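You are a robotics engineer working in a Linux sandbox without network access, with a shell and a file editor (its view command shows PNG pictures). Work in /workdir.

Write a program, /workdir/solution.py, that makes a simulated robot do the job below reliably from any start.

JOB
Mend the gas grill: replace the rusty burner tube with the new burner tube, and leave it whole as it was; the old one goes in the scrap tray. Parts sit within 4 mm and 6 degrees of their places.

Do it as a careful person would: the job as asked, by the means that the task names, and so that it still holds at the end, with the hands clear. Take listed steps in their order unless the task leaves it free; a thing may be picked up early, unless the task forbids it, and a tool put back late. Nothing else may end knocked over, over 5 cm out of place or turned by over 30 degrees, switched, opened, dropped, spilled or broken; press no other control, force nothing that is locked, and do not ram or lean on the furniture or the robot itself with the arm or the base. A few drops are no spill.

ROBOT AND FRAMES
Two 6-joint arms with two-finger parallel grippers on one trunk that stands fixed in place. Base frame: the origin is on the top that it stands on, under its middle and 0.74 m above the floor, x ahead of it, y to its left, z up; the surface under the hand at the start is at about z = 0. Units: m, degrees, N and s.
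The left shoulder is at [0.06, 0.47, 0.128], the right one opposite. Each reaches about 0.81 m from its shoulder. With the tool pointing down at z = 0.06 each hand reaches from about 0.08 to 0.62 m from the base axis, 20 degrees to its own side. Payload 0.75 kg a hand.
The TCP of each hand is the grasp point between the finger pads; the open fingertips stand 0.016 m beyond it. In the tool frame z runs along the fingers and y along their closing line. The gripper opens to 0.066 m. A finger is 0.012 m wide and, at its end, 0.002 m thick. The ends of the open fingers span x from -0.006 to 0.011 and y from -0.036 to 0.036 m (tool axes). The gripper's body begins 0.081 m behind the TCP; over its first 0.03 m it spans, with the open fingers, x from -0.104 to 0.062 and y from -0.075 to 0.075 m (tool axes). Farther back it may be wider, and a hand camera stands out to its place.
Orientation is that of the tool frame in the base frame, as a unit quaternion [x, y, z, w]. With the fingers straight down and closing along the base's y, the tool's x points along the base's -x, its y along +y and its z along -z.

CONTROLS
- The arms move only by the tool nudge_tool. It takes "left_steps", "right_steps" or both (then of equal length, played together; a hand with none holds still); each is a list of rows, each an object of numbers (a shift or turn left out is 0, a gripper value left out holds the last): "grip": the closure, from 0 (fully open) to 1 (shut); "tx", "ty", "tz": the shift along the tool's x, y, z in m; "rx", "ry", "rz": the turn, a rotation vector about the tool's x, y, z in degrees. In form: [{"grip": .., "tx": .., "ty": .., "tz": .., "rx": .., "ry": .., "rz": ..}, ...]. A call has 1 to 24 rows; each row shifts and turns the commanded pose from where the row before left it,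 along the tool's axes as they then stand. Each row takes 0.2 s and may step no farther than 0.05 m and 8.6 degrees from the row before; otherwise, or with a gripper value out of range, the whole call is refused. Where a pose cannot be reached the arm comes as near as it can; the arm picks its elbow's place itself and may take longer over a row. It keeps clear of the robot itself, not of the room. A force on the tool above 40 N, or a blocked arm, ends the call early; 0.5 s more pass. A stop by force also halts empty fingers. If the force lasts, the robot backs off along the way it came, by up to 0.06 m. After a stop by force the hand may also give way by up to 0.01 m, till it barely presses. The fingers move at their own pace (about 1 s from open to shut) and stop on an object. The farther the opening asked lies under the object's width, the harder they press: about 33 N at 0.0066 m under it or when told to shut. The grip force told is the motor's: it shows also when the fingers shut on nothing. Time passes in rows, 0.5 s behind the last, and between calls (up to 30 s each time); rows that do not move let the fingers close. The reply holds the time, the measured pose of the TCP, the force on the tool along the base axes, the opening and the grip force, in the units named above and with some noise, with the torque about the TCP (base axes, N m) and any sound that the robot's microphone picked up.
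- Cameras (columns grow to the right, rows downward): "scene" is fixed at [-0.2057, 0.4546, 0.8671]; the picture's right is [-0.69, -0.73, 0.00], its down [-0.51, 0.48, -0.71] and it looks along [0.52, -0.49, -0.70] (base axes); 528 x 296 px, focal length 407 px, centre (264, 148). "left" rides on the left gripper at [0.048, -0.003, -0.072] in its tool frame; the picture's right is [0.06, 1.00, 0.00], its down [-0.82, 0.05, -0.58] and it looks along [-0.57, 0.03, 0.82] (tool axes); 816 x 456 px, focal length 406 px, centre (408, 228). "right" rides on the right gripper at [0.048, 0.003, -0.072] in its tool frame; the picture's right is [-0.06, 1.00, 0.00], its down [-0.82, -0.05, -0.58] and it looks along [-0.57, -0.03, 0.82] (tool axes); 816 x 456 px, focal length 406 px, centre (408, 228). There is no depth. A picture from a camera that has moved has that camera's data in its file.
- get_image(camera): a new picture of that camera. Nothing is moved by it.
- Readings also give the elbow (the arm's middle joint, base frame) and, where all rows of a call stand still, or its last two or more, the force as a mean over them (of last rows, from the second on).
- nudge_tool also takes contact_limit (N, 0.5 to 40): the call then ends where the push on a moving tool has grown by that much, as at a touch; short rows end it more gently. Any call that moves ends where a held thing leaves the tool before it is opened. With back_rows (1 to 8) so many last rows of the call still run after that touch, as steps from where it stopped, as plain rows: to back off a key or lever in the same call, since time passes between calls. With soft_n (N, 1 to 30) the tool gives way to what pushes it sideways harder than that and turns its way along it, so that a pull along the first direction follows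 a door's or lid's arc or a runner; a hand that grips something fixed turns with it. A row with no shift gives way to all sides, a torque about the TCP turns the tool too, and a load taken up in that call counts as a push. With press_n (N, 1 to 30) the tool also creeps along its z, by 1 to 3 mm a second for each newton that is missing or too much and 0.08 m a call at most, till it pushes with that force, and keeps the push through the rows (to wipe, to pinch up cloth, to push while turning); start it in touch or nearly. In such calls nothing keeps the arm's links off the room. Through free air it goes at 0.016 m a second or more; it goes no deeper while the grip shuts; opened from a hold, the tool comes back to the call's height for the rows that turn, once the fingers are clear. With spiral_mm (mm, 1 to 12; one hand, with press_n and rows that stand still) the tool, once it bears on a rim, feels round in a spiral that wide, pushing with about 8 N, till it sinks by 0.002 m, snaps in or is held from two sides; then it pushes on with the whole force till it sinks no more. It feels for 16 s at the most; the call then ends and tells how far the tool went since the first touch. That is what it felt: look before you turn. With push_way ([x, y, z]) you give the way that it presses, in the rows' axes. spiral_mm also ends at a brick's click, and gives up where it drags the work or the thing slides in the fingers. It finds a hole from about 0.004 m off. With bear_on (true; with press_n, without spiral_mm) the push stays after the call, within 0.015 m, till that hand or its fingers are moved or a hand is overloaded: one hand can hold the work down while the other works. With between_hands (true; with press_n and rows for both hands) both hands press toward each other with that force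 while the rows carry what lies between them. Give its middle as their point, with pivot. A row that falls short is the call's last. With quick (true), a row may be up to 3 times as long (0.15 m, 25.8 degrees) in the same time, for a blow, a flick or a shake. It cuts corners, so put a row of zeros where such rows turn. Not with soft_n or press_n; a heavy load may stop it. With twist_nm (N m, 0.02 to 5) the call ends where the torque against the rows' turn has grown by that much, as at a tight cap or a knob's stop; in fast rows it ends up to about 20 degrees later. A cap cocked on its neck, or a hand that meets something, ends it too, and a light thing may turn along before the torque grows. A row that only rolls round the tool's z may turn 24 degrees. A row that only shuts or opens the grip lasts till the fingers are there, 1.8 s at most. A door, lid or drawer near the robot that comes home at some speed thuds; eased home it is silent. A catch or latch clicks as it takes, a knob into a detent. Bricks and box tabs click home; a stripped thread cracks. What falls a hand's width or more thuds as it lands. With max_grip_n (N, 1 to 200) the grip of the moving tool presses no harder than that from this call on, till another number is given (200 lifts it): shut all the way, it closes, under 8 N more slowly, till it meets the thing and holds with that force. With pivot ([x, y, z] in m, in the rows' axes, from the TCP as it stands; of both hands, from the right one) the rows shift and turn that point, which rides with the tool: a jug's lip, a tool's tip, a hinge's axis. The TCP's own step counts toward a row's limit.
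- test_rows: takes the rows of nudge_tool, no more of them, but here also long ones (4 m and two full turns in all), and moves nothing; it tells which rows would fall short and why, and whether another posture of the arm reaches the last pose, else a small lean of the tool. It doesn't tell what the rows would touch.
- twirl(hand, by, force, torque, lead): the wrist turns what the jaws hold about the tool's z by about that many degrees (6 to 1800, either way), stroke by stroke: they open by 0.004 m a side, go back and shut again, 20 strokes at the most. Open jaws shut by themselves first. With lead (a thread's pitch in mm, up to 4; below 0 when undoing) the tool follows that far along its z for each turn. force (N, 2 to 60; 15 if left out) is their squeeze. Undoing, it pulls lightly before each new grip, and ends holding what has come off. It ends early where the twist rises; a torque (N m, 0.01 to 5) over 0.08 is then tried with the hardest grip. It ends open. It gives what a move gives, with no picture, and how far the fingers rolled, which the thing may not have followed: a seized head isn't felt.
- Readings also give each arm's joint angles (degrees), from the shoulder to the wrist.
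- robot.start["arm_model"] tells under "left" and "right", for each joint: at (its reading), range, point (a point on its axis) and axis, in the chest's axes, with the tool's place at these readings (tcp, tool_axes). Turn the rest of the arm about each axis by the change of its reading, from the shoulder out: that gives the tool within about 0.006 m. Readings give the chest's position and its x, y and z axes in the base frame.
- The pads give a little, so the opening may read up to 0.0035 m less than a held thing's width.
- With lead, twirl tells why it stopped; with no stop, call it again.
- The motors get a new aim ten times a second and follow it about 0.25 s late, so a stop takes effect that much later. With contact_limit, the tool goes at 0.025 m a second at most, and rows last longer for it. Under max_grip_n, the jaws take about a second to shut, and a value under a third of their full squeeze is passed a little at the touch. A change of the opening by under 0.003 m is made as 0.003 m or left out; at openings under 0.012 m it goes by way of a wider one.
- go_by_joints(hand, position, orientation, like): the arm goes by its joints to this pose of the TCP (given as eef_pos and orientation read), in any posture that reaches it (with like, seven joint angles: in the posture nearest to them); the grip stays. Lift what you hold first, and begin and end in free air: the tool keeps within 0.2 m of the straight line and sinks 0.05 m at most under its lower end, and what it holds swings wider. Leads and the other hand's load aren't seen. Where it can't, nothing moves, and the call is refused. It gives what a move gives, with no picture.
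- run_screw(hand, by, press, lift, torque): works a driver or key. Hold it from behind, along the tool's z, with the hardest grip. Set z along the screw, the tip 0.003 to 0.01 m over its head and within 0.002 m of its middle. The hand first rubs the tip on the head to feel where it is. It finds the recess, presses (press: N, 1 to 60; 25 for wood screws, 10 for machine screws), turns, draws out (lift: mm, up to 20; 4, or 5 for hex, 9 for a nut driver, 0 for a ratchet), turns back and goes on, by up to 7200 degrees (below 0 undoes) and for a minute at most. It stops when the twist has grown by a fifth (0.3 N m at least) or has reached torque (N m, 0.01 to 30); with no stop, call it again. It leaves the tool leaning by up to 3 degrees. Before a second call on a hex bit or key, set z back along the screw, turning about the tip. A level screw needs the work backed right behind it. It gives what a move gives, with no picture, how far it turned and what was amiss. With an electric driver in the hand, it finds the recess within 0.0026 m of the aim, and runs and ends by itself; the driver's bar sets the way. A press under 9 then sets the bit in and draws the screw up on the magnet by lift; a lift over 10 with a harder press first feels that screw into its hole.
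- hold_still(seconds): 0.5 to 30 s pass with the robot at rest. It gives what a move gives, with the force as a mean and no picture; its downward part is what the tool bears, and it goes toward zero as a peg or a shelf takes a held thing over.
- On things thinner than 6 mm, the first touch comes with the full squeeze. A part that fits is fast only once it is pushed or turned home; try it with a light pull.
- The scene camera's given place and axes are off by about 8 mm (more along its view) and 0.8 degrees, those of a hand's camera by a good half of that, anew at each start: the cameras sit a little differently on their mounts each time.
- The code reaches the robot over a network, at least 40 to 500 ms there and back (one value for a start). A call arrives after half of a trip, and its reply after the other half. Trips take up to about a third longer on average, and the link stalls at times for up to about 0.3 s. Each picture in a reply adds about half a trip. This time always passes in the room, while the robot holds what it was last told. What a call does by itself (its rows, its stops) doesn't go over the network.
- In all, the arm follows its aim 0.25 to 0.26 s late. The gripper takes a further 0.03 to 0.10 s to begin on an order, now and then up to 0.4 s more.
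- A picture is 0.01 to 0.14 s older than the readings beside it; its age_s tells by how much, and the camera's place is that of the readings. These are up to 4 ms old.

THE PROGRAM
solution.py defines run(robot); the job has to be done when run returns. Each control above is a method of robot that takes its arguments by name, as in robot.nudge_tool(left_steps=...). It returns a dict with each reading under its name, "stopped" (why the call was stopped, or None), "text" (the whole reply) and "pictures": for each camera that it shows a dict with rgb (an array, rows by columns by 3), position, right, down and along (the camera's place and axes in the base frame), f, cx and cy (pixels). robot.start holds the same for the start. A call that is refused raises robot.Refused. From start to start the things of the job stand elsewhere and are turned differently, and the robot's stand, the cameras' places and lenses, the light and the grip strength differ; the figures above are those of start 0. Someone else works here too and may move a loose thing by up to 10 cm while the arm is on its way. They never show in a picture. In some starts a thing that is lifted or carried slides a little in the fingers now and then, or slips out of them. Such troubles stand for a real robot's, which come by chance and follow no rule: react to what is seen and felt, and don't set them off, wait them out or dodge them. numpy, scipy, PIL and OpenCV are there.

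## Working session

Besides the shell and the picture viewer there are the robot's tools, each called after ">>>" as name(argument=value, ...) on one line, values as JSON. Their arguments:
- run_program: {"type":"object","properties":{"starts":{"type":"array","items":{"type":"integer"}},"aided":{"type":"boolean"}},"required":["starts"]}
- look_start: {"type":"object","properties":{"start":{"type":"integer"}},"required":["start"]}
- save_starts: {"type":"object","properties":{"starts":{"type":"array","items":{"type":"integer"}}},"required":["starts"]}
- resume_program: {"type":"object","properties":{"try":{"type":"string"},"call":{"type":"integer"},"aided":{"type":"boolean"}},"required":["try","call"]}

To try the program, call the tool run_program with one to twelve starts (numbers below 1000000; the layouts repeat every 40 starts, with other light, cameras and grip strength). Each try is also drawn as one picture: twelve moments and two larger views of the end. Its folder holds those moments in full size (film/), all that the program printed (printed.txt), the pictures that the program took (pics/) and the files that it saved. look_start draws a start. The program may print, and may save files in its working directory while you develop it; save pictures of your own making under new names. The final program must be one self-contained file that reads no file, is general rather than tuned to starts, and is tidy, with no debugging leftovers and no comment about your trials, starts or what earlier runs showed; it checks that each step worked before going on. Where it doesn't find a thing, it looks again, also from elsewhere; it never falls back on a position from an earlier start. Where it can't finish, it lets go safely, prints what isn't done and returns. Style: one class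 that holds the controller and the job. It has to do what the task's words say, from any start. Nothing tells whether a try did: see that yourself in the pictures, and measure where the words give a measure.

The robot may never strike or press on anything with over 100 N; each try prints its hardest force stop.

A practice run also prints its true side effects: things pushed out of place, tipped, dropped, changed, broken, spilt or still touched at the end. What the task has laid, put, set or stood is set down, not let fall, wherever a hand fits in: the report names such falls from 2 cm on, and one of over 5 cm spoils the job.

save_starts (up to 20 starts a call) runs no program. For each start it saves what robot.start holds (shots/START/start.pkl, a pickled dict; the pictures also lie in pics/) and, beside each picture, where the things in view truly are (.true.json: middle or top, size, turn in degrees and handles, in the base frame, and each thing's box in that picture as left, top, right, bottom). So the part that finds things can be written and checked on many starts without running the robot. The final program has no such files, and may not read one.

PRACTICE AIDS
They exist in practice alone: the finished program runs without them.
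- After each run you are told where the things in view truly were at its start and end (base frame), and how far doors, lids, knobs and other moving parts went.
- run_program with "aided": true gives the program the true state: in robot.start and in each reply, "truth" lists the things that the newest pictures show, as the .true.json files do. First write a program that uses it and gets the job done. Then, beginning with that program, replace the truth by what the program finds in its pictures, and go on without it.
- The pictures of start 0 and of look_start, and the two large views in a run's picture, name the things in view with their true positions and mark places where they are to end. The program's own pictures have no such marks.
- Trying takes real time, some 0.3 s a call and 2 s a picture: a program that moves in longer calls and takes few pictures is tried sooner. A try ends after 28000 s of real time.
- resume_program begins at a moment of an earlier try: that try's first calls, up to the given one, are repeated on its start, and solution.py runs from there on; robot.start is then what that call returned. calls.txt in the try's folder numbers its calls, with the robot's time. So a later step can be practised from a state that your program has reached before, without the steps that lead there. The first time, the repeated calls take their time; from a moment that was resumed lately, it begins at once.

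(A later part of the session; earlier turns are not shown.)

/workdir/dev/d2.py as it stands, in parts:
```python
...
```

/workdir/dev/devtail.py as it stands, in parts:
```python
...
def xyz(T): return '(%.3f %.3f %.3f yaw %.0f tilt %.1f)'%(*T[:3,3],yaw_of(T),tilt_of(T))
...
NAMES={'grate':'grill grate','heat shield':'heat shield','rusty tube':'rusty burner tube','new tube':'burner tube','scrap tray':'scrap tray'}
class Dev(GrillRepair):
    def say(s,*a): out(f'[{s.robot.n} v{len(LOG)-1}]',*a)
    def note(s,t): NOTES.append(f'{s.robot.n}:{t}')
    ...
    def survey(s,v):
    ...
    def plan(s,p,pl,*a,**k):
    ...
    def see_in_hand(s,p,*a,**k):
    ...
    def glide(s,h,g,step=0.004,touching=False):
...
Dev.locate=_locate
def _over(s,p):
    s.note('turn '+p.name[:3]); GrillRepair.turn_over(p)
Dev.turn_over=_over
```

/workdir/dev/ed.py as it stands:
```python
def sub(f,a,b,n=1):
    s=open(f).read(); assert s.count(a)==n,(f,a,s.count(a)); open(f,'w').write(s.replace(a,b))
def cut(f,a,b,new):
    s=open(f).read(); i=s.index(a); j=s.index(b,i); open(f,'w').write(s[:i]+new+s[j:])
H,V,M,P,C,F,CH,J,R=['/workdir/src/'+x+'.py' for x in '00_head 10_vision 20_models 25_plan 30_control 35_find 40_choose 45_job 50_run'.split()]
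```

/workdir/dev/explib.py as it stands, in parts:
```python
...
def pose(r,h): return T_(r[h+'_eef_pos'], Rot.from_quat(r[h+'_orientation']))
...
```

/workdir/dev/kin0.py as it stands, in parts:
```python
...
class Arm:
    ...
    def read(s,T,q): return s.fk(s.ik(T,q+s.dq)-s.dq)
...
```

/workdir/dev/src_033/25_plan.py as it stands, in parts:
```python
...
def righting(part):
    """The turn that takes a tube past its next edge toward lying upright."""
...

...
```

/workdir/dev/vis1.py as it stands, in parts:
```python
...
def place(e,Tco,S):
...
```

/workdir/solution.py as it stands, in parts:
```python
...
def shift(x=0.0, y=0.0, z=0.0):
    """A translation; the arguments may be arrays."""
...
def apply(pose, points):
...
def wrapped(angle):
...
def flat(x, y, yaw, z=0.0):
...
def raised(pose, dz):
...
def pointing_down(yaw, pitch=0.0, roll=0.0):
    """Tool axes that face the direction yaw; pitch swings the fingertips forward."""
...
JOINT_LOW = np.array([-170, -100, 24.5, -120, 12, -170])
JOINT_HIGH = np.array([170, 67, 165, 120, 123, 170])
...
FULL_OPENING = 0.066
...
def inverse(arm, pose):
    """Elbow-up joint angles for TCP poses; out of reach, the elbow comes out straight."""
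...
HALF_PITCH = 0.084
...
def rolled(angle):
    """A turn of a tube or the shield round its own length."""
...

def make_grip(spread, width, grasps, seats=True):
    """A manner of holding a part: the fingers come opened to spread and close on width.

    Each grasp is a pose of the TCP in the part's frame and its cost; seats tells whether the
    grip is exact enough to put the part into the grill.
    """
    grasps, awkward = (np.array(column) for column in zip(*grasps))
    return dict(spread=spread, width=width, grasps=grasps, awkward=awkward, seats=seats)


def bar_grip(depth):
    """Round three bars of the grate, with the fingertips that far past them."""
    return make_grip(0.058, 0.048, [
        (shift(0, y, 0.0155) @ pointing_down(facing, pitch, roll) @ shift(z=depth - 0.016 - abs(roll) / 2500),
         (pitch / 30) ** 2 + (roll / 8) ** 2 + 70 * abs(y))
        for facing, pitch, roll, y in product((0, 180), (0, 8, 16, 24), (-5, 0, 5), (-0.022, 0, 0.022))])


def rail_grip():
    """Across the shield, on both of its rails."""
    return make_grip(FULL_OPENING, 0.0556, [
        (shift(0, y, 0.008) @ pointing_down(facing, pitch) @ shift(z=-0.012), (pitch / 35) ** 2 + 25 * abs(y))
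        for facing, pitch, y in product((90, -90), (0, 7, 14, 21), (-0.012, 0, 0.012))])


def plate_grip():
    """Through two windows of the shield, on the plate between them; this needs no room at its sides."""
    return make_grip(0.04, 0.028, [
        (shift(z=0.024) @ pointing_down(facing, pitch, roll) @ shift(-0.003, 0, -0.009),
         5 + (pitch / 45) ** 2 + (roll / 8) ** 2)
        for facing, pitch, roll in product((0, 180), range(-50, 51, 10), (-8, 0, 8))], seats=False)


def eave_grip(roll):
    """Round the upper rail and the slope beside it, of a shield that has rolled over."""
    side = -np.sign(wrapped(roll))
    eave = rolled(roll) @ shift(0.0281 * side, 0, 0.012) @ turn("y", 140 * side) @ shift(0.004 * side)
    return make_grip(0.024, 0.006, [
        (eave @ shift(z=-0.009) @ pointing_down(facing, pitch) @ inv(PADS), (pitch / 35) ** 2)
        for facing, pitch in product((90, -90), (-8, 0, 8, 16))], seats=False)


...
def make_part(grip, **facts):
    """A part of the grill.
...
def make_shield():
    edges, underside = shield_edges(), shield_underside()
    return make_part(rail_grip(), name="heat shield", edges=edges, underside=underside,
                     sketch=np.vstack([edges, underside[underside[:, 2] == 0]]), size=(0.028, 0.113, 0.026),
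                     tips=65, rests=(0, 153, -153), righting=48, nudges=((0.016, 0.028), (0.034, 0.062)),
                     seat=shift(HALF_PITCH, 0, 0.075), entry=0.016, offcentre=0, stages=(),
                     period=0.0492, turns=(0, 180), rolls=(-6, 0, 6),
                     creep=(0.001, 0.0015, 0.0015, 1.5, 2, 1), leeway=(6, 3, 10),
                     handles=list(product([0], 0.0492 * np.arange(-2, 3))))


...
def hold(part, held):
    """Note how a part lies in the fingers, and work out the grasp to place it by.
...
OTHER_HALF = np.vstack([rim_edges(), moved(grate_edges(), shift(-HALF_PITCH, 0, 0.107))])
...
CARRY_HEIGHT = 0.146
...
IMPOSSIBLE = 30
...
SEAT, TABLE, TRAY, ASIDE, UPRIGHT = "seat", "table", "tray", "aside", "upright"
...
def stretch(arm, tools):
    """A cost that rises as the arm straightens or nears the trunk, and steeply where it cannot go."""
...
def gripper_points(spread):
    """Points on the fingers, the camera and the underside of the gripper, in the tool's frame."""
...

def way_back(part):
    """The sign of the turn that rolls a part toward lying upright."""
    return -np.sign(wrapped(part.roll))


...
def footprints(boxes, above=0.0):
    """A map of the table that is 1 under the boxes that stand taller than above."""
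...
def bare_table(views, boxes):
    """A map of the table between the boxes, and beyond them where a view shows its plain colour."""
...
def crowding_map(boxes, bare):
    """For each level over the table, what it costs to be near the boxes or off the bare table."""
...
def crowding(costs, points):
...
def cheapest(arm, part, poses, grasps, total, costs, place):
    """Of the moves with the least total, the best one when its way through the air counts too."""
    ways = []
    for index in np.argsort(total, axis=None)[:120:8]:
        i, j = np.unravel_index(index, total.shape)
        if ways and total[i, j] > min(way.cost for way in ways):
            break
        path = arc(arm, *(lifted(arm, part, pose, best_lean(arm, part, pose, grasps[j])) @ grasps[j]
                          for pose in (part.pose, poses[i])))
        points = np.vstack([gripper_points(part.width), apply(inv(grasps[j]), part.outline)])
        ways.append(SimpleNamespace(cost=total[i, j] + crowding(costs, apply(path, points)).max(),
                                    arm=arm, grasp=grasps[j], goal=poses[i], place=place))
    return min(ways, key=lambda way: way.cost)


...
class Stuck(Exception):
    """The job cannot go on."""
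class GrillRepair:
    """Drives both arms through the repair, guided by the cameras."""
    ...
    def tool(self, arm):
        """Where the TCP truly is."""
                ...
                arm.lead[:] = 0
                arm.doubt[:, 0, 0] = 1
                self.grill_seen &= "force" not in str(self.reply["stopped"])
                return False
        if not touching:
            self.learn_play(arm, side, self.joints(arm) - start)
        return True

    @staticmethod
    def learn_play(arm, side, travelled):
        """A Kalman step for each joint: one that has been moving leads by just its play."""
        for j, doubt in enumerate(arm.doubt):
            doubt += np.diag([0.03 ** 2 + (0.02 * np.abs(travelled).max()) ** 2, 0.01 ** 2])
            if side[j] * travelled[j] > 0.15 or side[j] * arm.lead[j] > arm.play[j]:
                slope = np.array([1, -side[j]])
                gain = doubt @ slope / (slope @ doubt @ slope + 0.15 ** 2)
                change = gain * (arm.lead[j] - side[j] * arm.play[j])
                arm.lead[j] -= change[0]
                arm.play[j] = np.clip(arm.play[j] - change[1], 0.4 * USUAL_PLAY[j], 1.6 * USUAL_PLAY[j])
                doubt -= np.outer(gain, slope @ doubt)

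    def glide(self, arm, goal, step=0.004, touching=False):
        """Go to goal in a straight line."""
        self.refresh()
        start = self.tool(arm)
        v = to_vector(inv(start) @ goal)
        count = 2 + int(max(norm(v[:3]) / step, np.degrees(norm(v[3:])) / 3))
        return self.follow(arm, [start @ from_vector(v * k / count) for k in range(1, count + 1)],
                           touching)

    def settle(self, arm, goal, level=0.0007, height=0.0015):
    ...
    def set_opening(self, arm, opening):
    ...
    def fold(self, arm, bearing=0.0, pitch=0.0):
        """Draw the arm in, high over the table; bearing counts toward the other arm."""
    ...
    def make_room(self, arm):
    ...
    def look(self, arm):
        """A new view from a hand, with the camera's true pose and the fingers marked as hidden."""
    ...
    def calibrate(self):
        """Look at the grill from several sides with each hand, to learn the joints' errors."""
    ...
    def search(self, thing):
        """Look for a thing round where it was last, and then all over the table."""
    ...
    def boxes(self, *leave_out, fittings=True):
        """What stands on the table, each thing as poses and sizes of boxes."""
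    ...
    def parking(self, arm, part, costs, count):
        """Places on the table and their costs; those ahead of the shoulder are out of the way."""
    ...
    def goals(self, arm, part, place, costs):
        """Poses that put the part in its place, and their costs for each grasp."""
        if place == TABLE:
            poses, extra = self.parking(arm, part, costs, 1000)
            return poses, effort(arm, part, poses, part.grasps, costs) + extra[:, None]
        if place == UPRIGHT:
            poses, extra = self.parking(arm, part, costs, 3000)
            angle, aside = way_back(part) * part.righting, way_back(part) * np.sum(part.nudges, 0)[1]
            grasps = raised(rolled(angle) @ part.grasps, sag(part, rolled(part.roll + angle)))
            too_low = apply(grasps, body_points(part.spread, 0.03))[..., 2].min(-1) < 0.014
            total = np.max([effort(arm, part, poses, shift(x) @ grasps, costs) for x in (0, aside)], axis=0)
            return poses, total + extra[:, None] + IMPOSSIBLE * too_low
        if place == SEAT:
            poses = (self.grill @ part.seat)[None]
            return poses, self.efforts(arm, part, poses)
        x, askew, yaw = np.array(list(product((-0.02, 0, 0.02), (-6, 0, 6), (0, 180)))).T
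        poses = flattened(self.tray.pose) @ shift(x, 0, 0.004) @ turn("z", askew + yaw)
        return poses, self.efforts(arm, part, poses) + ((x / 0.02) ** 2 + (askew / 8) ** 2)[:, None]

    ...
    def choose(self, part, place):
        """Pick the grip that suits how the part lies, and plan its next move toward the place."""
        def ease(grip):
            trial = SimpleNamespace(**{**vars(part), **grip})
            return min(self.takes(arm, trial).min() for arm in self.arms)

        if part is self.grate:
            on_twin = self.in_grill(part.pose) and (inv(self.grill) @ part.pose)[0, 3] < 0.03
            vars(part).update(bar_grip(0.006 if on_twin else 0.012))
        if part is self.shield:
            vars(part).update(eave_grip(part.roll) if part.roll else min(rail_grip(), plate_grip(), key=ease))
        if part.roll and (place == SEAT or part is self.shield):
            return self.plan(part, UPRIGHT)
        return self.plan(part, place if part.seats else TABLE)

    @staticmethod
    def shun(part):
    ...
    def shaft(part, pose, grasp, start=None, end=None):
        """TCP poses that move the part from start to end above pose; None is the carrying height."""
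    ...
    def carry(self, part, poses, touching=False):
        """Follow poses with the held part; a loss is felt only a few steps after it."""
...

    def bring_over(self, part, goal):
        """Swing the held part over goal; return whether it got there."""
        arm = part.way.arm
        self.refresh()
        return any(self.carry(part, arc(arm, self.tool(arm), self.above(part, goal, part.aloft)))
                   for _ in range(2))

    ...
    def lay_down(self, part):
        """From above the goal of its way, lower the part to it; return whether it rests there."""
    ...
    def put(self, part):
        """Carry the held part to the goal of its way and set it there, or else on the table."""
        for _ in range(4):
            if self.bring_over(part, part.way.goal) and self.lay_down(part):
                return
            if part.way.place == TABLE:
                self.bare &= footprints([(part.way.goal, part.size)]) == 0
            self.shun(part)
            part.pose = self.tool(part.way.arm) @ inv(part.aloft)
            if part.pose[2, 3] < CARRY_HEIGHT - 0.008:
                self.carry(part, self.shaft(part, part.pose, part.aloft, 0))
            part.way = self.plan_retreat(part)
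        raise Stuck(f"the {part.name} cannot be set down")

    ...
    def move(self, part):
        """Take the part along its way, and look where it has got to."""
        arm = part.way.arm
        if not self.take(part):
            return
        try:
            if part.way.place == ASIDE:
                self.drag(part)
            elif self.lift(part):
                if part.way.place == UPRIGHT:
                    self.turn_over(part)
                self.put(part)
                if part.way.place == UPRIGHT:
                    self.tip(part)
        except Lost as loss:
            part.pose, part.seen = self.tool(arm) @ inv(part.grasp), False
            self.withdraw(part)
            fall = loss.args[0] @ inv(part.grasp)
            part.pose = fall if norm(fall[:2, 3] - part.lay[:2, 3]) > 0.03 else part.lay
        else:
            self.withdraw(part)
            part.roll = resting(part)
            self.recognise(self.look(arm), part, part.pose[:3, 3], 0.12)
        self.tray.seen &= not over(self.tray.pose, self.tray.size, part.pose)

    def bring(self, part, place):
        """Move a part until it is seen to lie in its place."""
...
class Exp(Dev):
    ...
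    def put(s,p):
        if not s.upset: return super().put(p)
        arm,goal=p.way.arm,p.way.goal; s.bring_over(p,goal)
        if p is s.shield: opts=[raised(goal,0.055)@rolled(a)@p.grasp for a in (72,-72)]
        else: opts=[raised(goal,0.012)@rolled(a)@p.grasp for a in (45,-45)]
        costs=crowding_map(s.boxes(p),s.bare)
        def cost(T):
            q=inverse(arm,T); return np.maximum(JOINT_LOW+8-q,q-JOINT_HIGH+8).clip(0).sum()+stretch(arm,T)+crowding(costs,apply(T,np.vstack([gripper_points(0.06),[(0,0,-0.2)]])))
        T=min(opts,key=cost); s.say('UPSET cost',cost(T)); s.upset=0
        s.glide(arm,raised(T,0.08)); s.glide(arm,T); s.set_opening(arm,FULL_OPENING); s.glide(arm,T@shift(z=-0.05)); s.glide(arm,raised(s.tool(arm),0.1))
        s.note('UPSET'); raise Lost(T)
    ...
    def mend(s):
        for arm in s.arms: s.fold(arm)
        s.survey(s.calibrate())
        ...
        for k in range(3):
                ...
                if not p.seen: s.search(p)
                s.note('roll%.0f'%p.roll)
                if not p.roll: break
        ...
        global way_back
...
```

```bash
cd /workdir; cat > /tmp/e.py <<'E'
exec(open('/workdir/dev/ed.py').read())
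sub(P,'''def way_back(part):
    """The sign of the turn that rolls a part toward lying upright."""
    return -np.sign(wrapped(part.roll))
''','''def turn_for(part, place):
    """By how much a part is rolled in the air on its way to the place."""
    return -np.sign(wrapped(part.roll)) * part.righting if place == UPRIGHT else 0
''')
sub(P,'''                                    arm=arm, grasp=grasps[j], goal=poses[i], place=place))''',
'''                                    arm=arm, grasp=grasps[j], goal=poses[i], place=place,
                                    turn=turn_for(part, place)))''')
sub(CH,'''            angle, aside = way_back(part) * part.righting, way_back(part) * np.sum(part.nudges, 0)[1]
''','''            angle = turn_for(part, place)
            aside = np.sign(angle) * np.sum(part.nudges, 0)[1]
''')
cut(J,'''    @staticmethod
    def turn_over(part):''','''    def bring_over(''','''    @staticmethod
    def turn_over(part, angle):
        """From here on, handle the held part as rolled by that angle."""
        part.roll = wrapped(part.roll + angle)
        part.way.grasp = rolled(angle) @ part.way.grasp
        hold(part, part.held @ rolled(-angle))

    def tip(self, part):
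        """Loosen the fingers and draw them aside, so that the part rolls on toward upright."""
        arm = part.way.arm
        for opening, aside in part.nudges:
            self.set_opening(arm, opening)
            self.glide(arm, shift(*part.pose[:3, 0] * np.sign(part.way.turn) * aside) @ self.tool(arm))

''')
sub(J,'''        for _ in range(4):
            if self.bring_over(part, part.way.goal) and self.lay_down(part):
                return
            if part.way.place == TABLE:
                self.bare &= footprints([(part.way.goal, part.size)]) == 0
            self.shun(part)
            part.pose = self.tool(part.way.arm) @ inv(part.aloft)
            if part.pose[2, 3] < CARRY_HEIGHT - 0.008:
                self.carry(part, self.shaft(part, part.pose, part.aloft, 0))
''','''        self.turn_over(part, part.way.turn)
        for _ in range(4):
            if self.bring_over(part, part.way.goal) and self.lay_down(part):
                return
            if part.way.place in (TABLE, UPRIGHT):
                self.bare &= footprints([(part.way.goal, part.size)]) == 0
            part.pose = self.tool(part.way.arm) @ inv(part.aloft)
            if part.pose[2, 3] < CARRY_HEIGHT - 0.008:
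                self.carry(part, self.shaft(part, part.pose, part.aloft, 0))
            self.turn_over(part, -part.way.turn)
            self.shun(part)
''')
sub(J,'''                if part.way.place == UPRIGHT:
                    self.turn_over(part)
                self.put(part)
''','''                self.put(part)
''')
sub('/workdir/dev/devtail.py','''def _over(s,p):
    s.note('turn '+p.name[:3]); GrillRepair.turn_over(p)
''','''def _over(s,p,a):
    if a: s.note('turn%+d '%a+p.name[:3])
    GrillRepair.turn_over(p,a)
''')
E
python /tmp/e.py; grep -n "way_back" src/*.py
cat > dev/x7.py <<'E'

class Exp(Dev):
    """Practice only: overturns the shield on the table, to exercise the righting."""
    upset=0
    def put(s,p):
        if not s.upset: return super().put(p)
        arm=p.way.arm; costs=crowding_map(s.boxes(p),s.bare)
        poses,extra=s.parking(arm,p,costs,3000); best=None
        pts=np.vstack([gripper_points(0.06),[(x,y,z) for z in (-0.12,-0.16,-0.2) for x in (-0.04,0.04) for y in (-0.04,0.04)]])
        for a in (108,-108):
            T=raised(poses,0.125)@rolled(a)@p.grasp; q=inverse(arm,T)
            c=np.maximum(JOINT_LOW+10-q,q-JOINT_HIGH+10).clip(0).sum(-1)+stretch(arm,T)+crowding(costs,apply(T,pts))+extra+crowding(costs,apply(poses@shift(np.sign(a)*0.05),p.outline))+np.abs(q[:,3])/60
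            i=c.argmin()
            if best is None or c[i]<best[0]: best=c[i],T[i],poses[i]
        _,T,goal=best; s.say('UPSET cost',best[0],inverse(arm,T)); s.upset=0
        s.bring_over(p,goal); s.glide(arm,raised(s.tool(arm),0.04))
        s.glide(arm,raised(T,0.06)); s.glide(arm,T); s.set_opening(arm,FULL_OPENING); s.glide(arm,T@shift(z=-0.04)); s.glide(arm,raised(s.tool(arm),0.06))
        s.glide(arm,raised(goal,0.2)@p.grasp); p.held=None; p.pose=goal; p.seen=False
        s.note('UPSET'); raise Done()
    def tip(s,p):
        s.see_in_hand(p); super().tip(p)
    def mend(s):
        for arm in s.arms: s.fold(arm)
        s.survey(s.calibrate())
        s.bring(s.grate,TABLE); s.bring(s.shield,TABLE); p=s.shield
        for k in range(3):
            s.upset=1; vars(p).update(rail_grip()); p.way=s.plan(p,TABLE)
            try: s.move(p)
            except Done: pass
            s.upset=0
            for j in range(6):
                if not p.seen: s.search(p)
                s.note('roll%.0f'%p.roll)
                if not p.roll: break
                p.way=s.choose(p,SEAT)
                if p.way.cost>IMPOSSIBLE: raise Stuck('cost')
                s.move(p)
            if p.roll: break
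class Done(Exception): pass
E
cat src/*.py dev/devtail.py dev/x7.py > solution.py; python -c "import solution" && echo ok
```

```text
ok
```

>>> run_program(starts=[123,126,131,136], aided=true)

```text
start 123: the program ran to its end; ended at 530 s after 211 calls; force stops 0; side effects: none; picture: runs/040_start123/film.png
truly, at the start (base frame, m): gas grill middle [0.227, 0.067, 0.064], turned -89.0 degrees; burner tube middle [0.248, 0.151, 0.058], turned -89.0 degrees; heat shield middle [0.244, 0.151, 0.088], turned -89.0 degrees; grill grate middle [0.244, 0.151, 0.116], turned -89.0 degrees; burner tube middle [0.505, -0.117, 0.013], turned 39.0 degrees; heat shield middle [0.247, -0.017, 0.088], turned -89.0 degrees; grill grate middle [0.247, -0.017, 0.116], turned -89.0 degrees; rusty burner tube middle [0.251, -0.017, 0.058], turned -89.0 degrees; scrap tray top [0.351, -0.357, 0.004], turned 99.0 degrees; scrap tray middle [0.351, -0.357, 0.014], turned 99.0 degrees
truly, at the end (base frame, m): gas grill middle [0.227, 0.067, 0.064], turned -89.0 degrees; burner tube middle [0.248, 0.151, 0.058], turned -89.0 degrees; heat shield middle [0.244, 0.151, 0.088], turned -89.0 degrees; grill grate middle [0.244, 0.151, 0.116], turned -89.0 degrees; burner tube middle [0.505, -0.117, 0.013], turned 39.0 degrees; heat shield middle [0.236, -0.18, 0.013], turned -80.0 degrees; grill grate middle [0.467, 0.581, 0.009], turned 90.0 degrees; rusty burner tube middle [0.251, -0.017, 0.058], turned -89.0 degrees; scrap tray top [0.351, -0.357, 0.004], turned 99.0 degrees; scrap tray middle [0.351, -0.357, 0.014], turned 99.0 degrees; leaflet middle [0.624, -0.461, 0.133], turned -91.0 degrees
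DONE calls 211 views 48 t 529.6 real 574 cpu 94 | !142:right hand out of reach,, !143:right hand out of reach,, !145:right hand out of reach,, 147:UPSET, 157:loc hea, 157:roll0, 167:drag hea, 173:roll0, !194:right hand out of reach,, !195:right hand out of reach,, !196:heard: thud, !197:right hand out of reach,, 199:UPSET, 209:loc hea, 209:roll0

start 126: the program ran to its end; ended at 492 s after 218 calls; force stops 0; side effects: none; picture: runs/040_start126/film.png
truly, at the start (base frame, m): gas grill middle [0.274, 0.021, 0.064], turned -115.0 degrees; burner tube middle [0.329, 0.088, 0.058], turned -115.0 degrees; heat shield middle [0.325, 0.09, 0.088], turned -115.0 degrees; grill grate middle [0.325, 0.09, 0.116], turned -115.0 degrees; burner tube middle [0.41, -0.292, 0.013], turned 88.0 degrees; heat shield middle [0.255, -0.063, 0.088], turned -115.0 degrees; grill grate middle [0.255, -0.063, 0.116], turned -115.0 degrees; rusty burner tube middle [0.259, -0.064, 0.058], turned -115.0 degrees; scrap tray top [0.35, -0.385, 0.004], turned -90.0 degrees; scrap tray middle [0.35, -0.385, 0.014], turned -90.0 degrees
truly, at the end (base frame, m): gas grill middle [0.274, 0.021, 0.064], turned -115.0 degrees; burner tube middle [0.329, 0.088, 0.058], turned -115.0 degrees; heat shield middle [0.325, 0.09, 0.088], turned -115.0 degrees; grill grate middle [0.325, 0.09, 0.116], turned -115.0 degrees; burner tube middle [0.41, -0.292, 0.013], turned 88.0 degrees; heat shield middle [0.418, -0.604, 0.013], turned 62.0 degrees; grill grate middle [0.436, 0.396, 0.009], turned -29.0 degrees; rusty burner tube middle [0.259, -0.064, 0.058], turned -115.0 degrees; scrap tray top [0.35, -0.385, 0.004], turned -90.0 degrees; scrap tray middle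 [0.35, -0.385, 0.014], turned -90.0 degrees
DONE calls 218 views 50 t 492.0 real 518 cpu 75 | !143:right hand out of reach,, !144:right hand out of reach,, !145:heard: thud, !146:right hand out of reach,, 148:UPSET, 158:loc hea, 158:roll0, !178:right hand out of reach,, !179:right hand out of reach,, !180:heard: thud, !181:right hand out of reach,, 183:UPSET, 186:roll0, !203:stopped in row 14 (right, 216:loc hea, 216:roll0

start 131: the program ran to its end; ended at 486 s after 218 calls; force stops 0; side effects: none; picture: runs/040_start131/film.png
truly, at the start (base frame, m): gas grill middle [0.282, 0.123, 0.064], turned -95.0 degrees; burner tube middle [0.311, 0.205, 0.058], turned -95.0 degrees; heat shield middle [0.307, 0.206, 0.088], turned -95.0 degrees; grill grate middle [0.307, 0.206, 0.116], turned -95.0 degrees; burner tube middle [0.219, -0.202, 0.013], turned 92.0 degrees; heat shield middle [0.294, 0.038, 0.088], turned -95.0 degrees; grill grate middle [0.294, 0.038, 0.116], turned -95.0 degrees; rusty burner tube middle [0.298, 0.038, 0.058], turned -95.0 degrees; scrap tray top [0.35, -0.385, 0.004], turned -90.0 degrees; scrap tray middle [0.35, -0.385, 0.014], turned -90.0 degrees
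truly, at the end (base frame, m): gas grill middle [0.282, 0.123, 0.064], turned -95.0 degrees; burner tube middle [0.311, 0.205, 0.058], turned -95.0 degrees; heat shield middle [0.307, 0.206, 0.088], turned -95.0 degrees; grill grate middle [0.307, 0.206, 0.116], turned -95.0 degrees; burner tube middle [0.219, -0.202, 0.013], turned 92.0 degrees; heat shield middle [0.427, -0.623, 0.013], turned -86.0 degrees; grill grate middle [0.463, 0.582, 0.009], turned 91.0 degrees; rusty burner tube middle [0.298, 0.038, 0.058], turned -95.0 degrees; scrap tray top [0.35, -0.385, 0.004], turned -90.0 degrees; scrap tray middle [0.35, -0.385, 0.014], turned -90.0 degrees; leaflet middle [0.645, -0.449, 0.133], turned -80.0 degrees
DONE calls 218 views 48 t 486.4 real 506 cpu 58 | 148:UPSET, 157:loc hea, 157:roll0, !180:right hand out of reach,, !181:right hand out of reach,, !182:heard: thud, !183:right hand out of reach,, 185:UPSET, 188:roll0, !208:right hand out of reach,, !209:right hand out of reach,, !210:heard: thud, !211:right hand out of reach,, 213:UPSET, 216:roll0

start 136: the program ran to its end; ended at 424 s after 190 calls; force stops 0; side effects: gg tent r on the floor; picture: runs/040_start136/film.png
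truly, at the start (base frame, m): gas grill middle [0.33, 0.105, 0.064], turned -131.0 degrees; burner tube middle [0.402, 0.154, 0.058], turned -131.0 degrees; heat shield middle [0.399, 0.156, 0.088], turned -131.0 degrees; grill grate middle [0.399, 0.156, 0.116], turned -131.0 degrees; burner tube middle [0.369, -0.214, 0.013], turned 72.0 degrees; heat shield middle [0.289, 0.029, 0.088], turned -131.0 degrees; grill grate middle [0.289, 0.029, 0.116], turned -131.0 degrees; rusty burner tube middle [0.292, 0.027, 0.058], turned -131.0 degrees; scrap tray top [0.35, -0.385, 0.004], turned -90.0 degrees; scrap tray middle [0.35, -0.385, 0.014], turned -90.0 degrees
truly, at the end (base frame, m): gas grill middle [0.33, 0.105, 0.064], turned -131.0 degrees; burner tube middle [0.402, 0.154, 0.058], turned -131.0 degrees; heat shield middle [0.399, 0.156, 0.088], turned -131.0 degrees; grill grate middle [0.399, 0.156, 0.116], turned -131.0 degrees; burner tube middle [0.369, -0.214, 0.013], turned 72.0 degrees; grill grate middle [0.441, 0.465, 0.009], turned -1.0 degrees; rusty burner tube middle [0.292, 0.027, 0.058], turned -131.0 degrees; scrap tray top [0.35, -0.385, 0.004], turned -90.0 degrees; scrap tray middle [0.35, -0.385, 0.014], turned -90.0 degrees; leaflet middle [0.634, -0.436, 0.133], turned -96.0 degrees
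FAIL Stuck('the heat shield is nowhere to be seen') calls 190 views 46 t 424.4 real 440 cpu 57 | !145:left hand out of reach, , !146:left hand out of reach, , !147:heard: thud, !148:left hand out of reach, , 150:UPSET, 153:unseen hea, 160:loc hea NO, 165:unseen hea, 168:unseen hea, 171:unseen hea, 174:unseen hea, 179:unseen hea, 182:unseen hea, 185:unseen hea, 188:unseen hea
```

```bash
cd /workdir; ls runs/033_start170; tail -5 runs/033_start170/calls.txt; cat runs/033_start170/printed.txt; grep -l "heat shield.*tilt 1[3-7][0-9]" runs/03[4-7]*/log.txt; grep -H "LANDED heat.*tilt 1[3-7][0-9]" runs/03[4-7]*/log.txt; grep -H "locate heat shield True.*roll -\?[12][0-9][0-9]" runs/03[4-9]*/log.txt | cut -c1-200; sed -n 1,60p dev/d4.py
```

```text
calls.txt
film
film.png
pics
printed.txt
solution.py
298 700.1 s hold_still
299 703.8 s nudge_tool
300 704.2 s get_image
301 706.2 s hold_still
302 709.9 s nudge_tool
Stopped: no arm can bring the heat shield to the seat.
Not done: heat shield to the seat, grate to the seat
runs/036_start122/log.txt
runs/036_start134/log.txt
runs/036_start140/log.txt
runs/037_start126/log.txt
runs/037_start134/log.txt
runs/036_start122/log.txt:[158 v38] LANDED heat shield [ -45. -186.   12.] yaw -68 tilt 153 [-0.012, 0.036]
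runs/036_start134/log.txt:[157 v39] LANDED heat shield [ -28. -213.   12.] yaw 85 tilt 153 [-0.012, 0.036]
runs/036_start140/log.txt:[171 v39] LANDED heat shield [144.  26.  12.] yaw 15 tilt 160 [-0.01, 0.034]
runs/037_start126/log.txt:[613 v135] locate heat shield True (0.334 -0.228 0.001 yaw -114 tilt 0.1) roll 152 TRUE err [ 3.3 -0.3  1.5] yaw 0 tilt 153
runs/037_start134/log.txt:[165 v38] locate heat shield True (0.188 0.117 0.000 yaw -167 tilt 0.0) roll 196 TRUE err [-7.2 -0.   1.1] yaw 1 tilt 153
runs/037_start134/log.txt:[487 v106] locate heat shield True (0.134 0.076 -0.002 yaw -168 tilt 0.8) roll 207 TRUE err [-2.5 -2.2 -0.7] yaw 1 tilt 153
from d2 import *
R=pickle.load(open('d2.pkl','rb'))
for c in cases():
    if c.name not in ('122:38','134:39','140:39'): continue
    x,p=job(c); p.pose,p.roll=R[c.name]; t0=time.time()
    for k in range(3):
        w=x.choose(p,SEAT); T=p.pose@w.grasp; G=w.goal@rolled(way_back(p)*p.righting)@w.grasp
        print(c.name,w.place,w.arm.name,'%.1f'%w.cost,gname(w.grasp),'tilt %.0f %.0f'%(np.degrees(np.arccos(-T[2,2])),np.degrees(np.arccos(-G[2,2]))),w.goal[:3,3],'%.0fs'%(time.time()-t0),flush=True)
        p.pose=w.goal
        if w.place==UPRIGHT: break
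```

View /workdir/runs/033_start170/film.png

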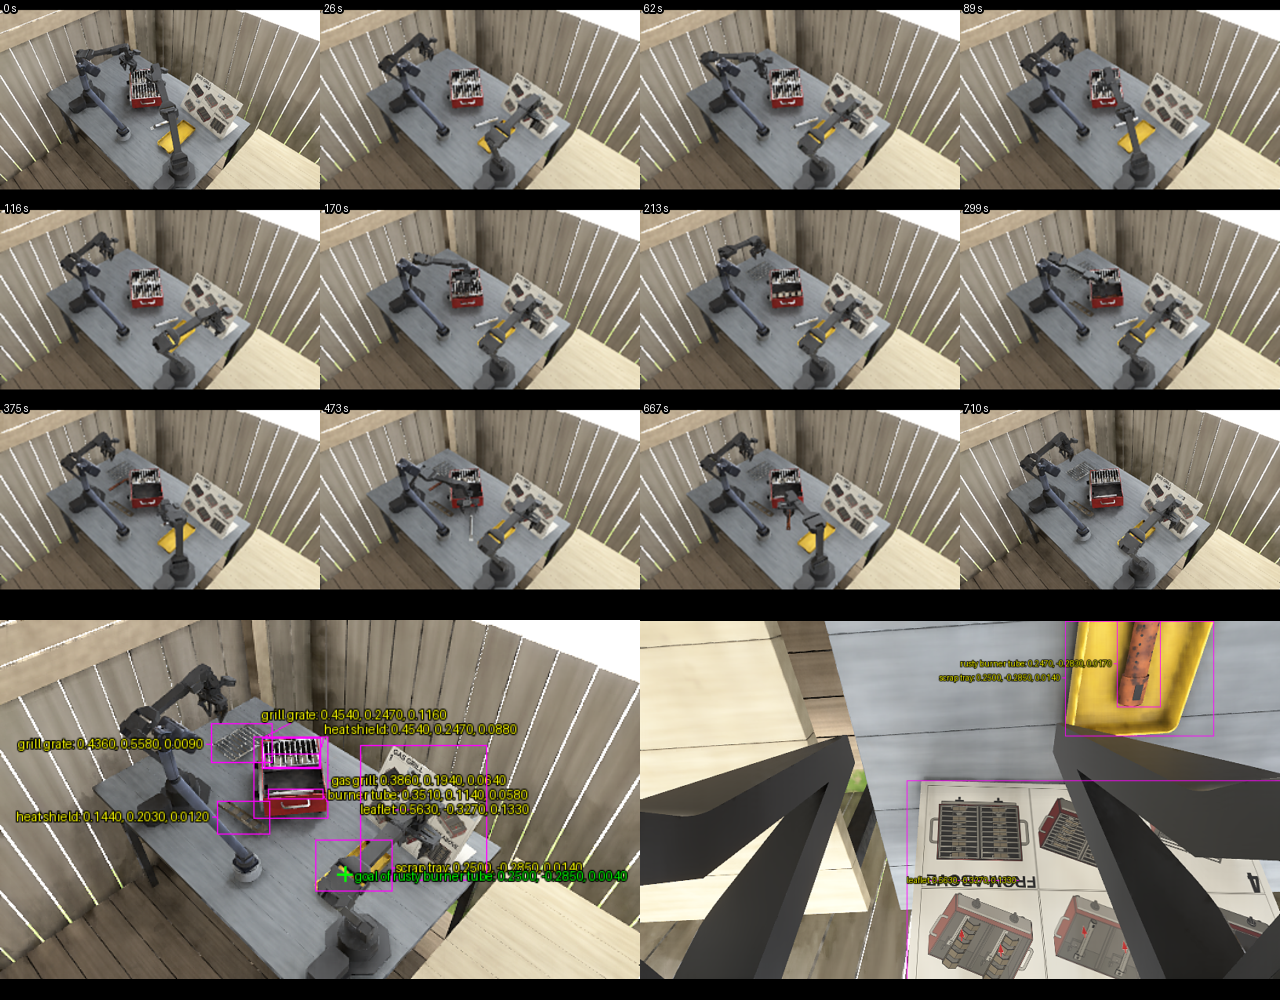

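```bash
cd /workdir; cat > dev/x8.py <<'E'

WHOLE_GRILL=OTHER_HALF
class Exp(Dev):
    """Practice only: resumes where the shield lies overturned."""
    def __init__(s,robot):
        st=dict(robot.hold_still(seconds=0.5)); st['pictures']={c:robot.get_image(camera=c)['pictures'][c] for c in ('left','right')}
        robot.start=st; super().__init__(robot)
    def spy_grill(s):
        s.robot.get_image(camera='scene'); s.T=T=[t for t in s.robot.truth if 'centre' in t]
        g=[t for t in T if t['name']=='gas grill'][0]; tw=[t for t in T if t['name']=='grill grate' and t['centre'][2]>0.1][0]
        yaw=min((g['yaw']+k*90 for k in range(4)),key=lambda y:-(flat(0,0,y)[:2,0]@(np.array(g['centre'][:2])-tw['centre'][:2])))
        return flat(*tw['centre'][:2],yaw)@shift(HALF_PITCH)
    def tip(s,p):
        s.see_in_hand(p); super().tip(p)
    def mend(s):
        for arm in s.arms:
            s.glide(arm,raised(s.tool(arm),max(0.25-s.tool(arm)[2,3],0.001))); s.set_opening(arm,FULL_OPENING); s.fold(arm)
        views=s.calibrate(); around=[]
        for arm in reversed(s.arms):
            s.make_room(arm)
            for bearing in (65,25,-15):
                s.fold(arm,bearing,6); around.append(s.look(arm)); s.T+=[t for t in s.robot.truth if 'centre' in t]
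        for p in s.parts+[s.tray]:
            ts=[t for t in s.T if t['name']==NAMES[p.name] and t['centre'][2]<0.04]
            p.pose=flat(*ts[0]['centre'][:2],ts[0]['yaw']) if ts else s.grill@p.seat if p is not s.tray else flat(0.35,-0.385,90); p.seen=True
            s.say(p.name,xyz(p.pose))
        s.bare=bare_table(views+around,s.boxes())
        p=s.shield; p.seen=False; p.untouched=False
        s.bring(p,SEAT)
E
cat src/*.py dev/devtail.py dev/x8.py > solution.py; python -c "import solution" && echo ok
```

```text
ok
```

>>> resume_program(try="033_start170", call=302, aided=true)

```text
start 170: the program ran to its end; ended at 900 s after 78 calls; force stops 0; side effects: none; picture: runs/041_start170/film.png
truly, at the start (base frame, m): gas grill middle [0.386, 0.194, 0.064], turned -130.0 degrees; burner tube middle [0.457, 0.244, 0.058], turned -130.0 degrees; heat shield middle [0.454, 0.247, 0.088], turned -130.0 degrees; grill grate middle [0.454, 0.247, 0.116], turned -130.0 degrees; burner tube middle [0.275, -0.138, 0.013], turned 69.0 degrees; heat shield middle [0.347, 0.117, 0.088], turned -130.0 degrees; grill grate middle [0.347, 0.117, 0.116], turned -130.0 degrees; rusty burner tube middle [0.35, 0.115, 0.058], turned -130.0 degrees; scrap tray middle [0.25, -0.285, 0.014], turned -90.0 degrees; leaflet middle [0.563, -0.327, 0.133], turned -96.0 degrees
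truly, at the end (base frame, m): gas grill middle [0.386, 0.194, 0.064], turned -130.0 degrees; heat shield middle [0.454, 0.247, 0.088], turned -130.0 degrees; grill grate middle [0.454, 0.247, 0.116], turned -130.0 degrees; burner tube middle [0.351, 0.114, 0.058], turned -129.0 degrees; heat shield middle [0.144, 0.203, 0.012], turned 5.0 degrees; grill grate middle [0.436, 0.558, 0.009], turned 90.0 degrees; rusty burner tube middle [0.247, -0.283, 0.017], turned 91.0 degrees; scrap tray middle [0.25, -0.285, 0.014], turned -90.0 degrees; leaflet middle [0.563, -0.327, 0.133], turned -96.0 degrees
FAIL Stuck('no arm can bring the heat shield to the seat') calls 78 views 20 t 900.2 real 189 cpu 37 | 68:unseen hea, 75:loc hea
```

```bash
cd /workdir; cat runs/041_start170/log.txt | cut -c1-200 | head -30; cd dev; python sv.py 2 0.9 041_start170:16,17,18,19
```

```text
[64 v16] grate (0.436 0.558 0.000 yaw 90 tilt 0.0)
[64 v16] heat shield (0.144 0.203 0.000 yaw 5 tilt 0.0)
[64 v16] rusty tube (0.247 -0.283 0.000 yaw 91 tilt 0.0)
[64 v16] new tube (0.353 0.115 0.046 yaw -129 tilt 0.0)
[64 v16] scrap tray (0.250 -0.285 0.000 yaw -90 tilt 0.0)
[68 v17] recognise heat shield False 0.56/108   
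[75 v19] locate heat shield True (0.146 0.201 0.003 yaw 6 tilt 0.3) roll 206 TRUE err [ 2.  -2.4  3.9] yaw 1 tilt 153
[75 v19] lies_at heat shield seat False 
[75 v19] lies_at heat shield tray False 
[75 v19] PLAN heat shield upright -> aside left 378.9 (-94 p16 r14 y-49) (0.186 0.301 0.003 yaw 6 tilt 0.3)
Traceback (most recent call last):
  File "solution.py", line 2096, in run
    try: x.mend(); end='DONE'
         ~~~~~~^^
  File "solution.py", line 2138, in mend
    s.bring(p,SEAT)
    ~~~~~~~^^^^^^^^
  File "solution.py", line 1954, in bring
    raise Stuck(f"no arm can bring the {part.name} to the {place}")
<run_path>.Stuck: no arm can bring the heat shield to the seat

FAIL Stuck('no arm can bring the heat shield to the seat') calls 78 views 20 t 900.2 real 189 cpu 37 | 68:unseen hea, 75:loc hea
pictures 23 log 20
```

View /workdir/dev/a.png

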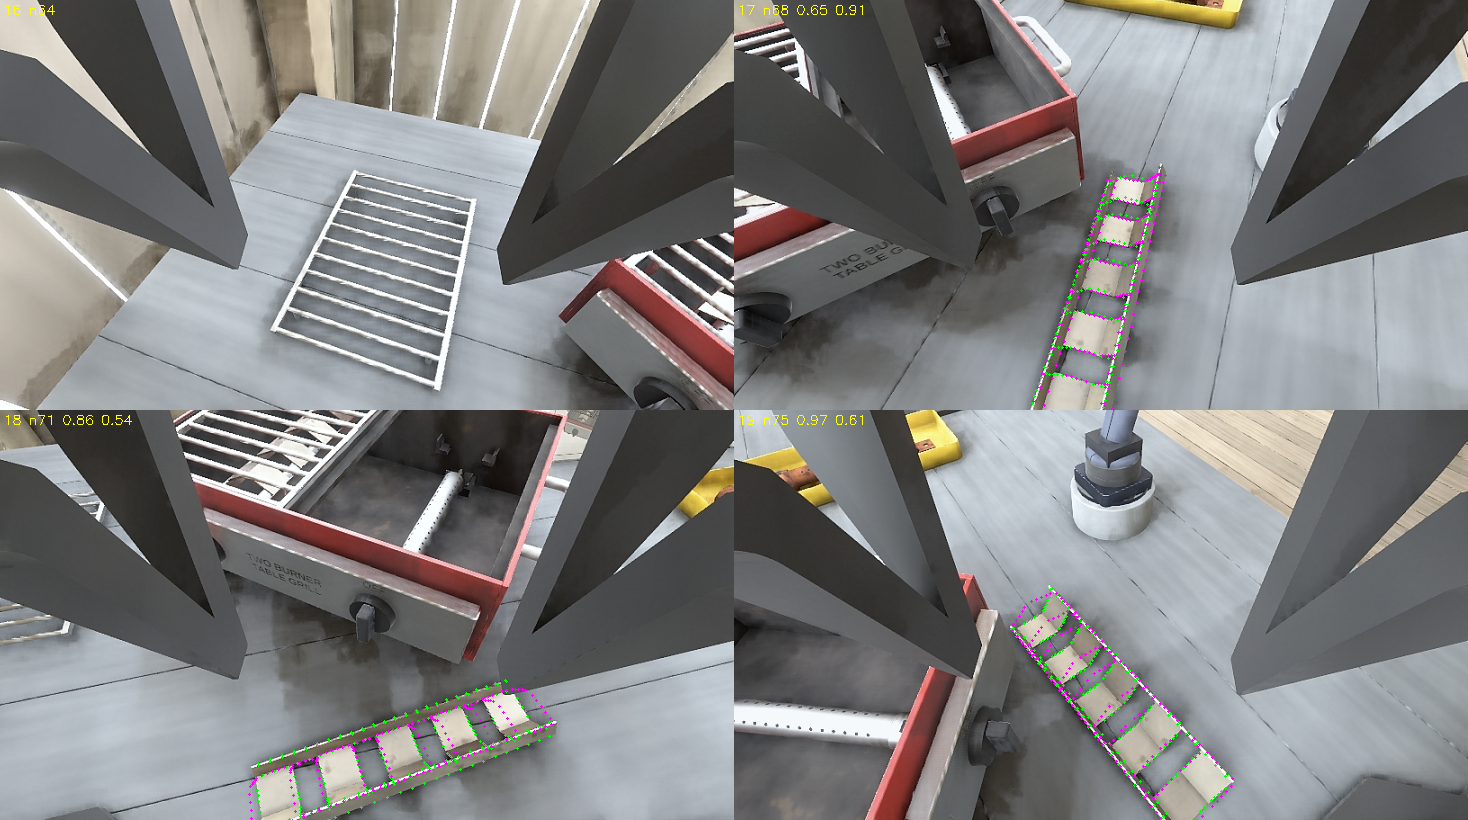

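```bash
cd /workdir; cat > /tmp/e.py <<'E'
exec(open('/workdir/dev/ed.py').read())
cut(M,'def rail_grip():','def plate_grip():','''def rail_grip(roll):
    """Across the shield, on both of its rails; one that has rolled over can only be moved so."""
    return make_grip(FULL_OPENING, 0.0556, [
        (shift(-0.007 * np.sin(np.radians(roll)), y, 0.008) @ pointing_down(facing, pitch) @ shift(z=-0.012),
         8 * bool(roll) + (pitch / 35) ** 2 + 25 * abs(y))
        for facing, pitch, y in product((90, -90), (0, 7, 14, 21), (-0.012, 0, 0.012))], serves=not roll)


''')
cut(M,'def make_grip(','def bar_grip(','''def make_grip(spread, width, grasps, serves=True):
    """A manner of holding a part: the fingers come opened to spread and close on width.

    Each grasp is a pose of the TCP in the part's frame and its cost. A grip that neither serves
    to seat the part nor to right it is only good for bringing it to the table.
    """
    grasps, awkward = (np.array(column) for column in zip(*grasps))
    return dict(spread=spread, width=width, grasps=grasps, awkward=awkward, serves=serves)


''')
sub(M,"(-8, 0, 8))], seats=False)","(-8, 0, 8))], serves=False)")
sub(M,"(-8, 0, 8, 16))], seats=False)","(-8, 0, 8, 16))])")
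sub(M,"make_part(rail_grip(), name","make_part(rail_grip(0), name")
sub(CH,'''            vars(part).update(eave_grip(part.roll) if part.roll else min(rail_grip(), plate_grip(), key=ease))
        if part.roll and (place == SEAT or part is self.shield):
            return self.plan(part, UPRIGHT)
        return self.plan(part, place if part.seats else TABLE)
''','''            other = eave_grip(part.roll) if part.roll else plate_grip()
            vars(part).update(min(rail_grip(part.roll), other, key=ease))
        if not part.serves:
            return self.plan(part, TABLE)
        return self.plan(part, UPRIGHT if part.roll and (place == SEAT or part is self.shield) else place)
''')
E
python /tmp/e.py; cat src/*.py dev/devtail.py dev/x8.py > solution.py; python -c "import solution" && echo ok
```

```text
ok
```

>>> resume_program(try="033_start170", call=302, aided=true)

```text
start 170: the program ran to its end; ended at 1495 s after 317 calls; force stops 1, the hardest at 47 N; side effects: none; picture: runs/042_start170/film.png
truly, at the start (base frame, m): gas grill middle [0.386, 0.194, 0.064], turned -130.0 degrees; burner tube middle [0.457, 0.244, 0.058], turned -130.0 degrees; heat shield middle [0.454, 0.247, 0.088], turned -130.0 degrees; grill grate middle [0.454, 0.247, 0.116], turned -130.0 degrees; burner tube middle [0.275, -0.138, 0.013], turned 69.0 degrees; heat shield middle [0.347, 0.117, 0.088], turned -130.0 degrees; grill grate middle [0.347, 0.117, 0.116], turned -130.0 degrees; rusty burner tube middle [0.35, 0.115, 0.058], turned -130.0 degrees; scrap tray middle [0.25, -0.285, 0.014], turned -90.0 degrees; leaflet middle [0.563, -0.327, 0.133], turned -96.0 degrees
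truly, at the end (base frame, m): gas grill middle [0.386, 0.194, 0.064], turned -130.0 degrees; burner tube middle [0.457, 0.244, 0.058], turned -130.0 degrees; heat shield middle [0.454, 0.247, 0.088], turned -130.0 degrees; grill grate middle [0.454, 0.247, 0.116], turned -130.0 degrees; burner tube middle [0.351, 0.114, 0.058], turned -129.0 degrees; heat shield middle [0.292, 0.473, 0.031], turned -82.0 degrees; grill grate middle [0.436, 0.558, 0.009], turned 90.0 degrees; rusty burner tube middle [0.247, -0.283, 0.017], turned 91.0 degrees; scrap tray top [0.25, -0.285, 0.004], turned -90.0 degrees; scrap tray middle [0.25, -0.285, 0.014], turned -90.0 degrees; leaflet middle [0.563, -0.327, 0.133], turned -96.0 degrees
FAIL Stuck('no arm can bring the heat shield to the seat') calls 317 views 66 t 1494.5 real 850 cpu 135 | 68:unseen hea, 75:loc hea, 88:nogrip hea, 94:unseen hea, 108:nogrip hea, 114:unseen hea, 117:unseen hea, 124:loc hea, !135:stopped in row 1 (left h, 135:nogrip hea, !149:stopped in row 1 (left h, 149:nogrip hea, 155:unseen hea, 165:loc hea, !182:stopped in row 1 (left h, 182:nogrip hea, !196:stopped in row 1 (left h, 196:nogrip hea, !212:stopped in row 1 (left h, 212:nogrip hea, !225:stopped in row 5 (left h, 225:nogrip hea, !244:left hand out of reach, , !249:left hand out of reach, , !26
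```

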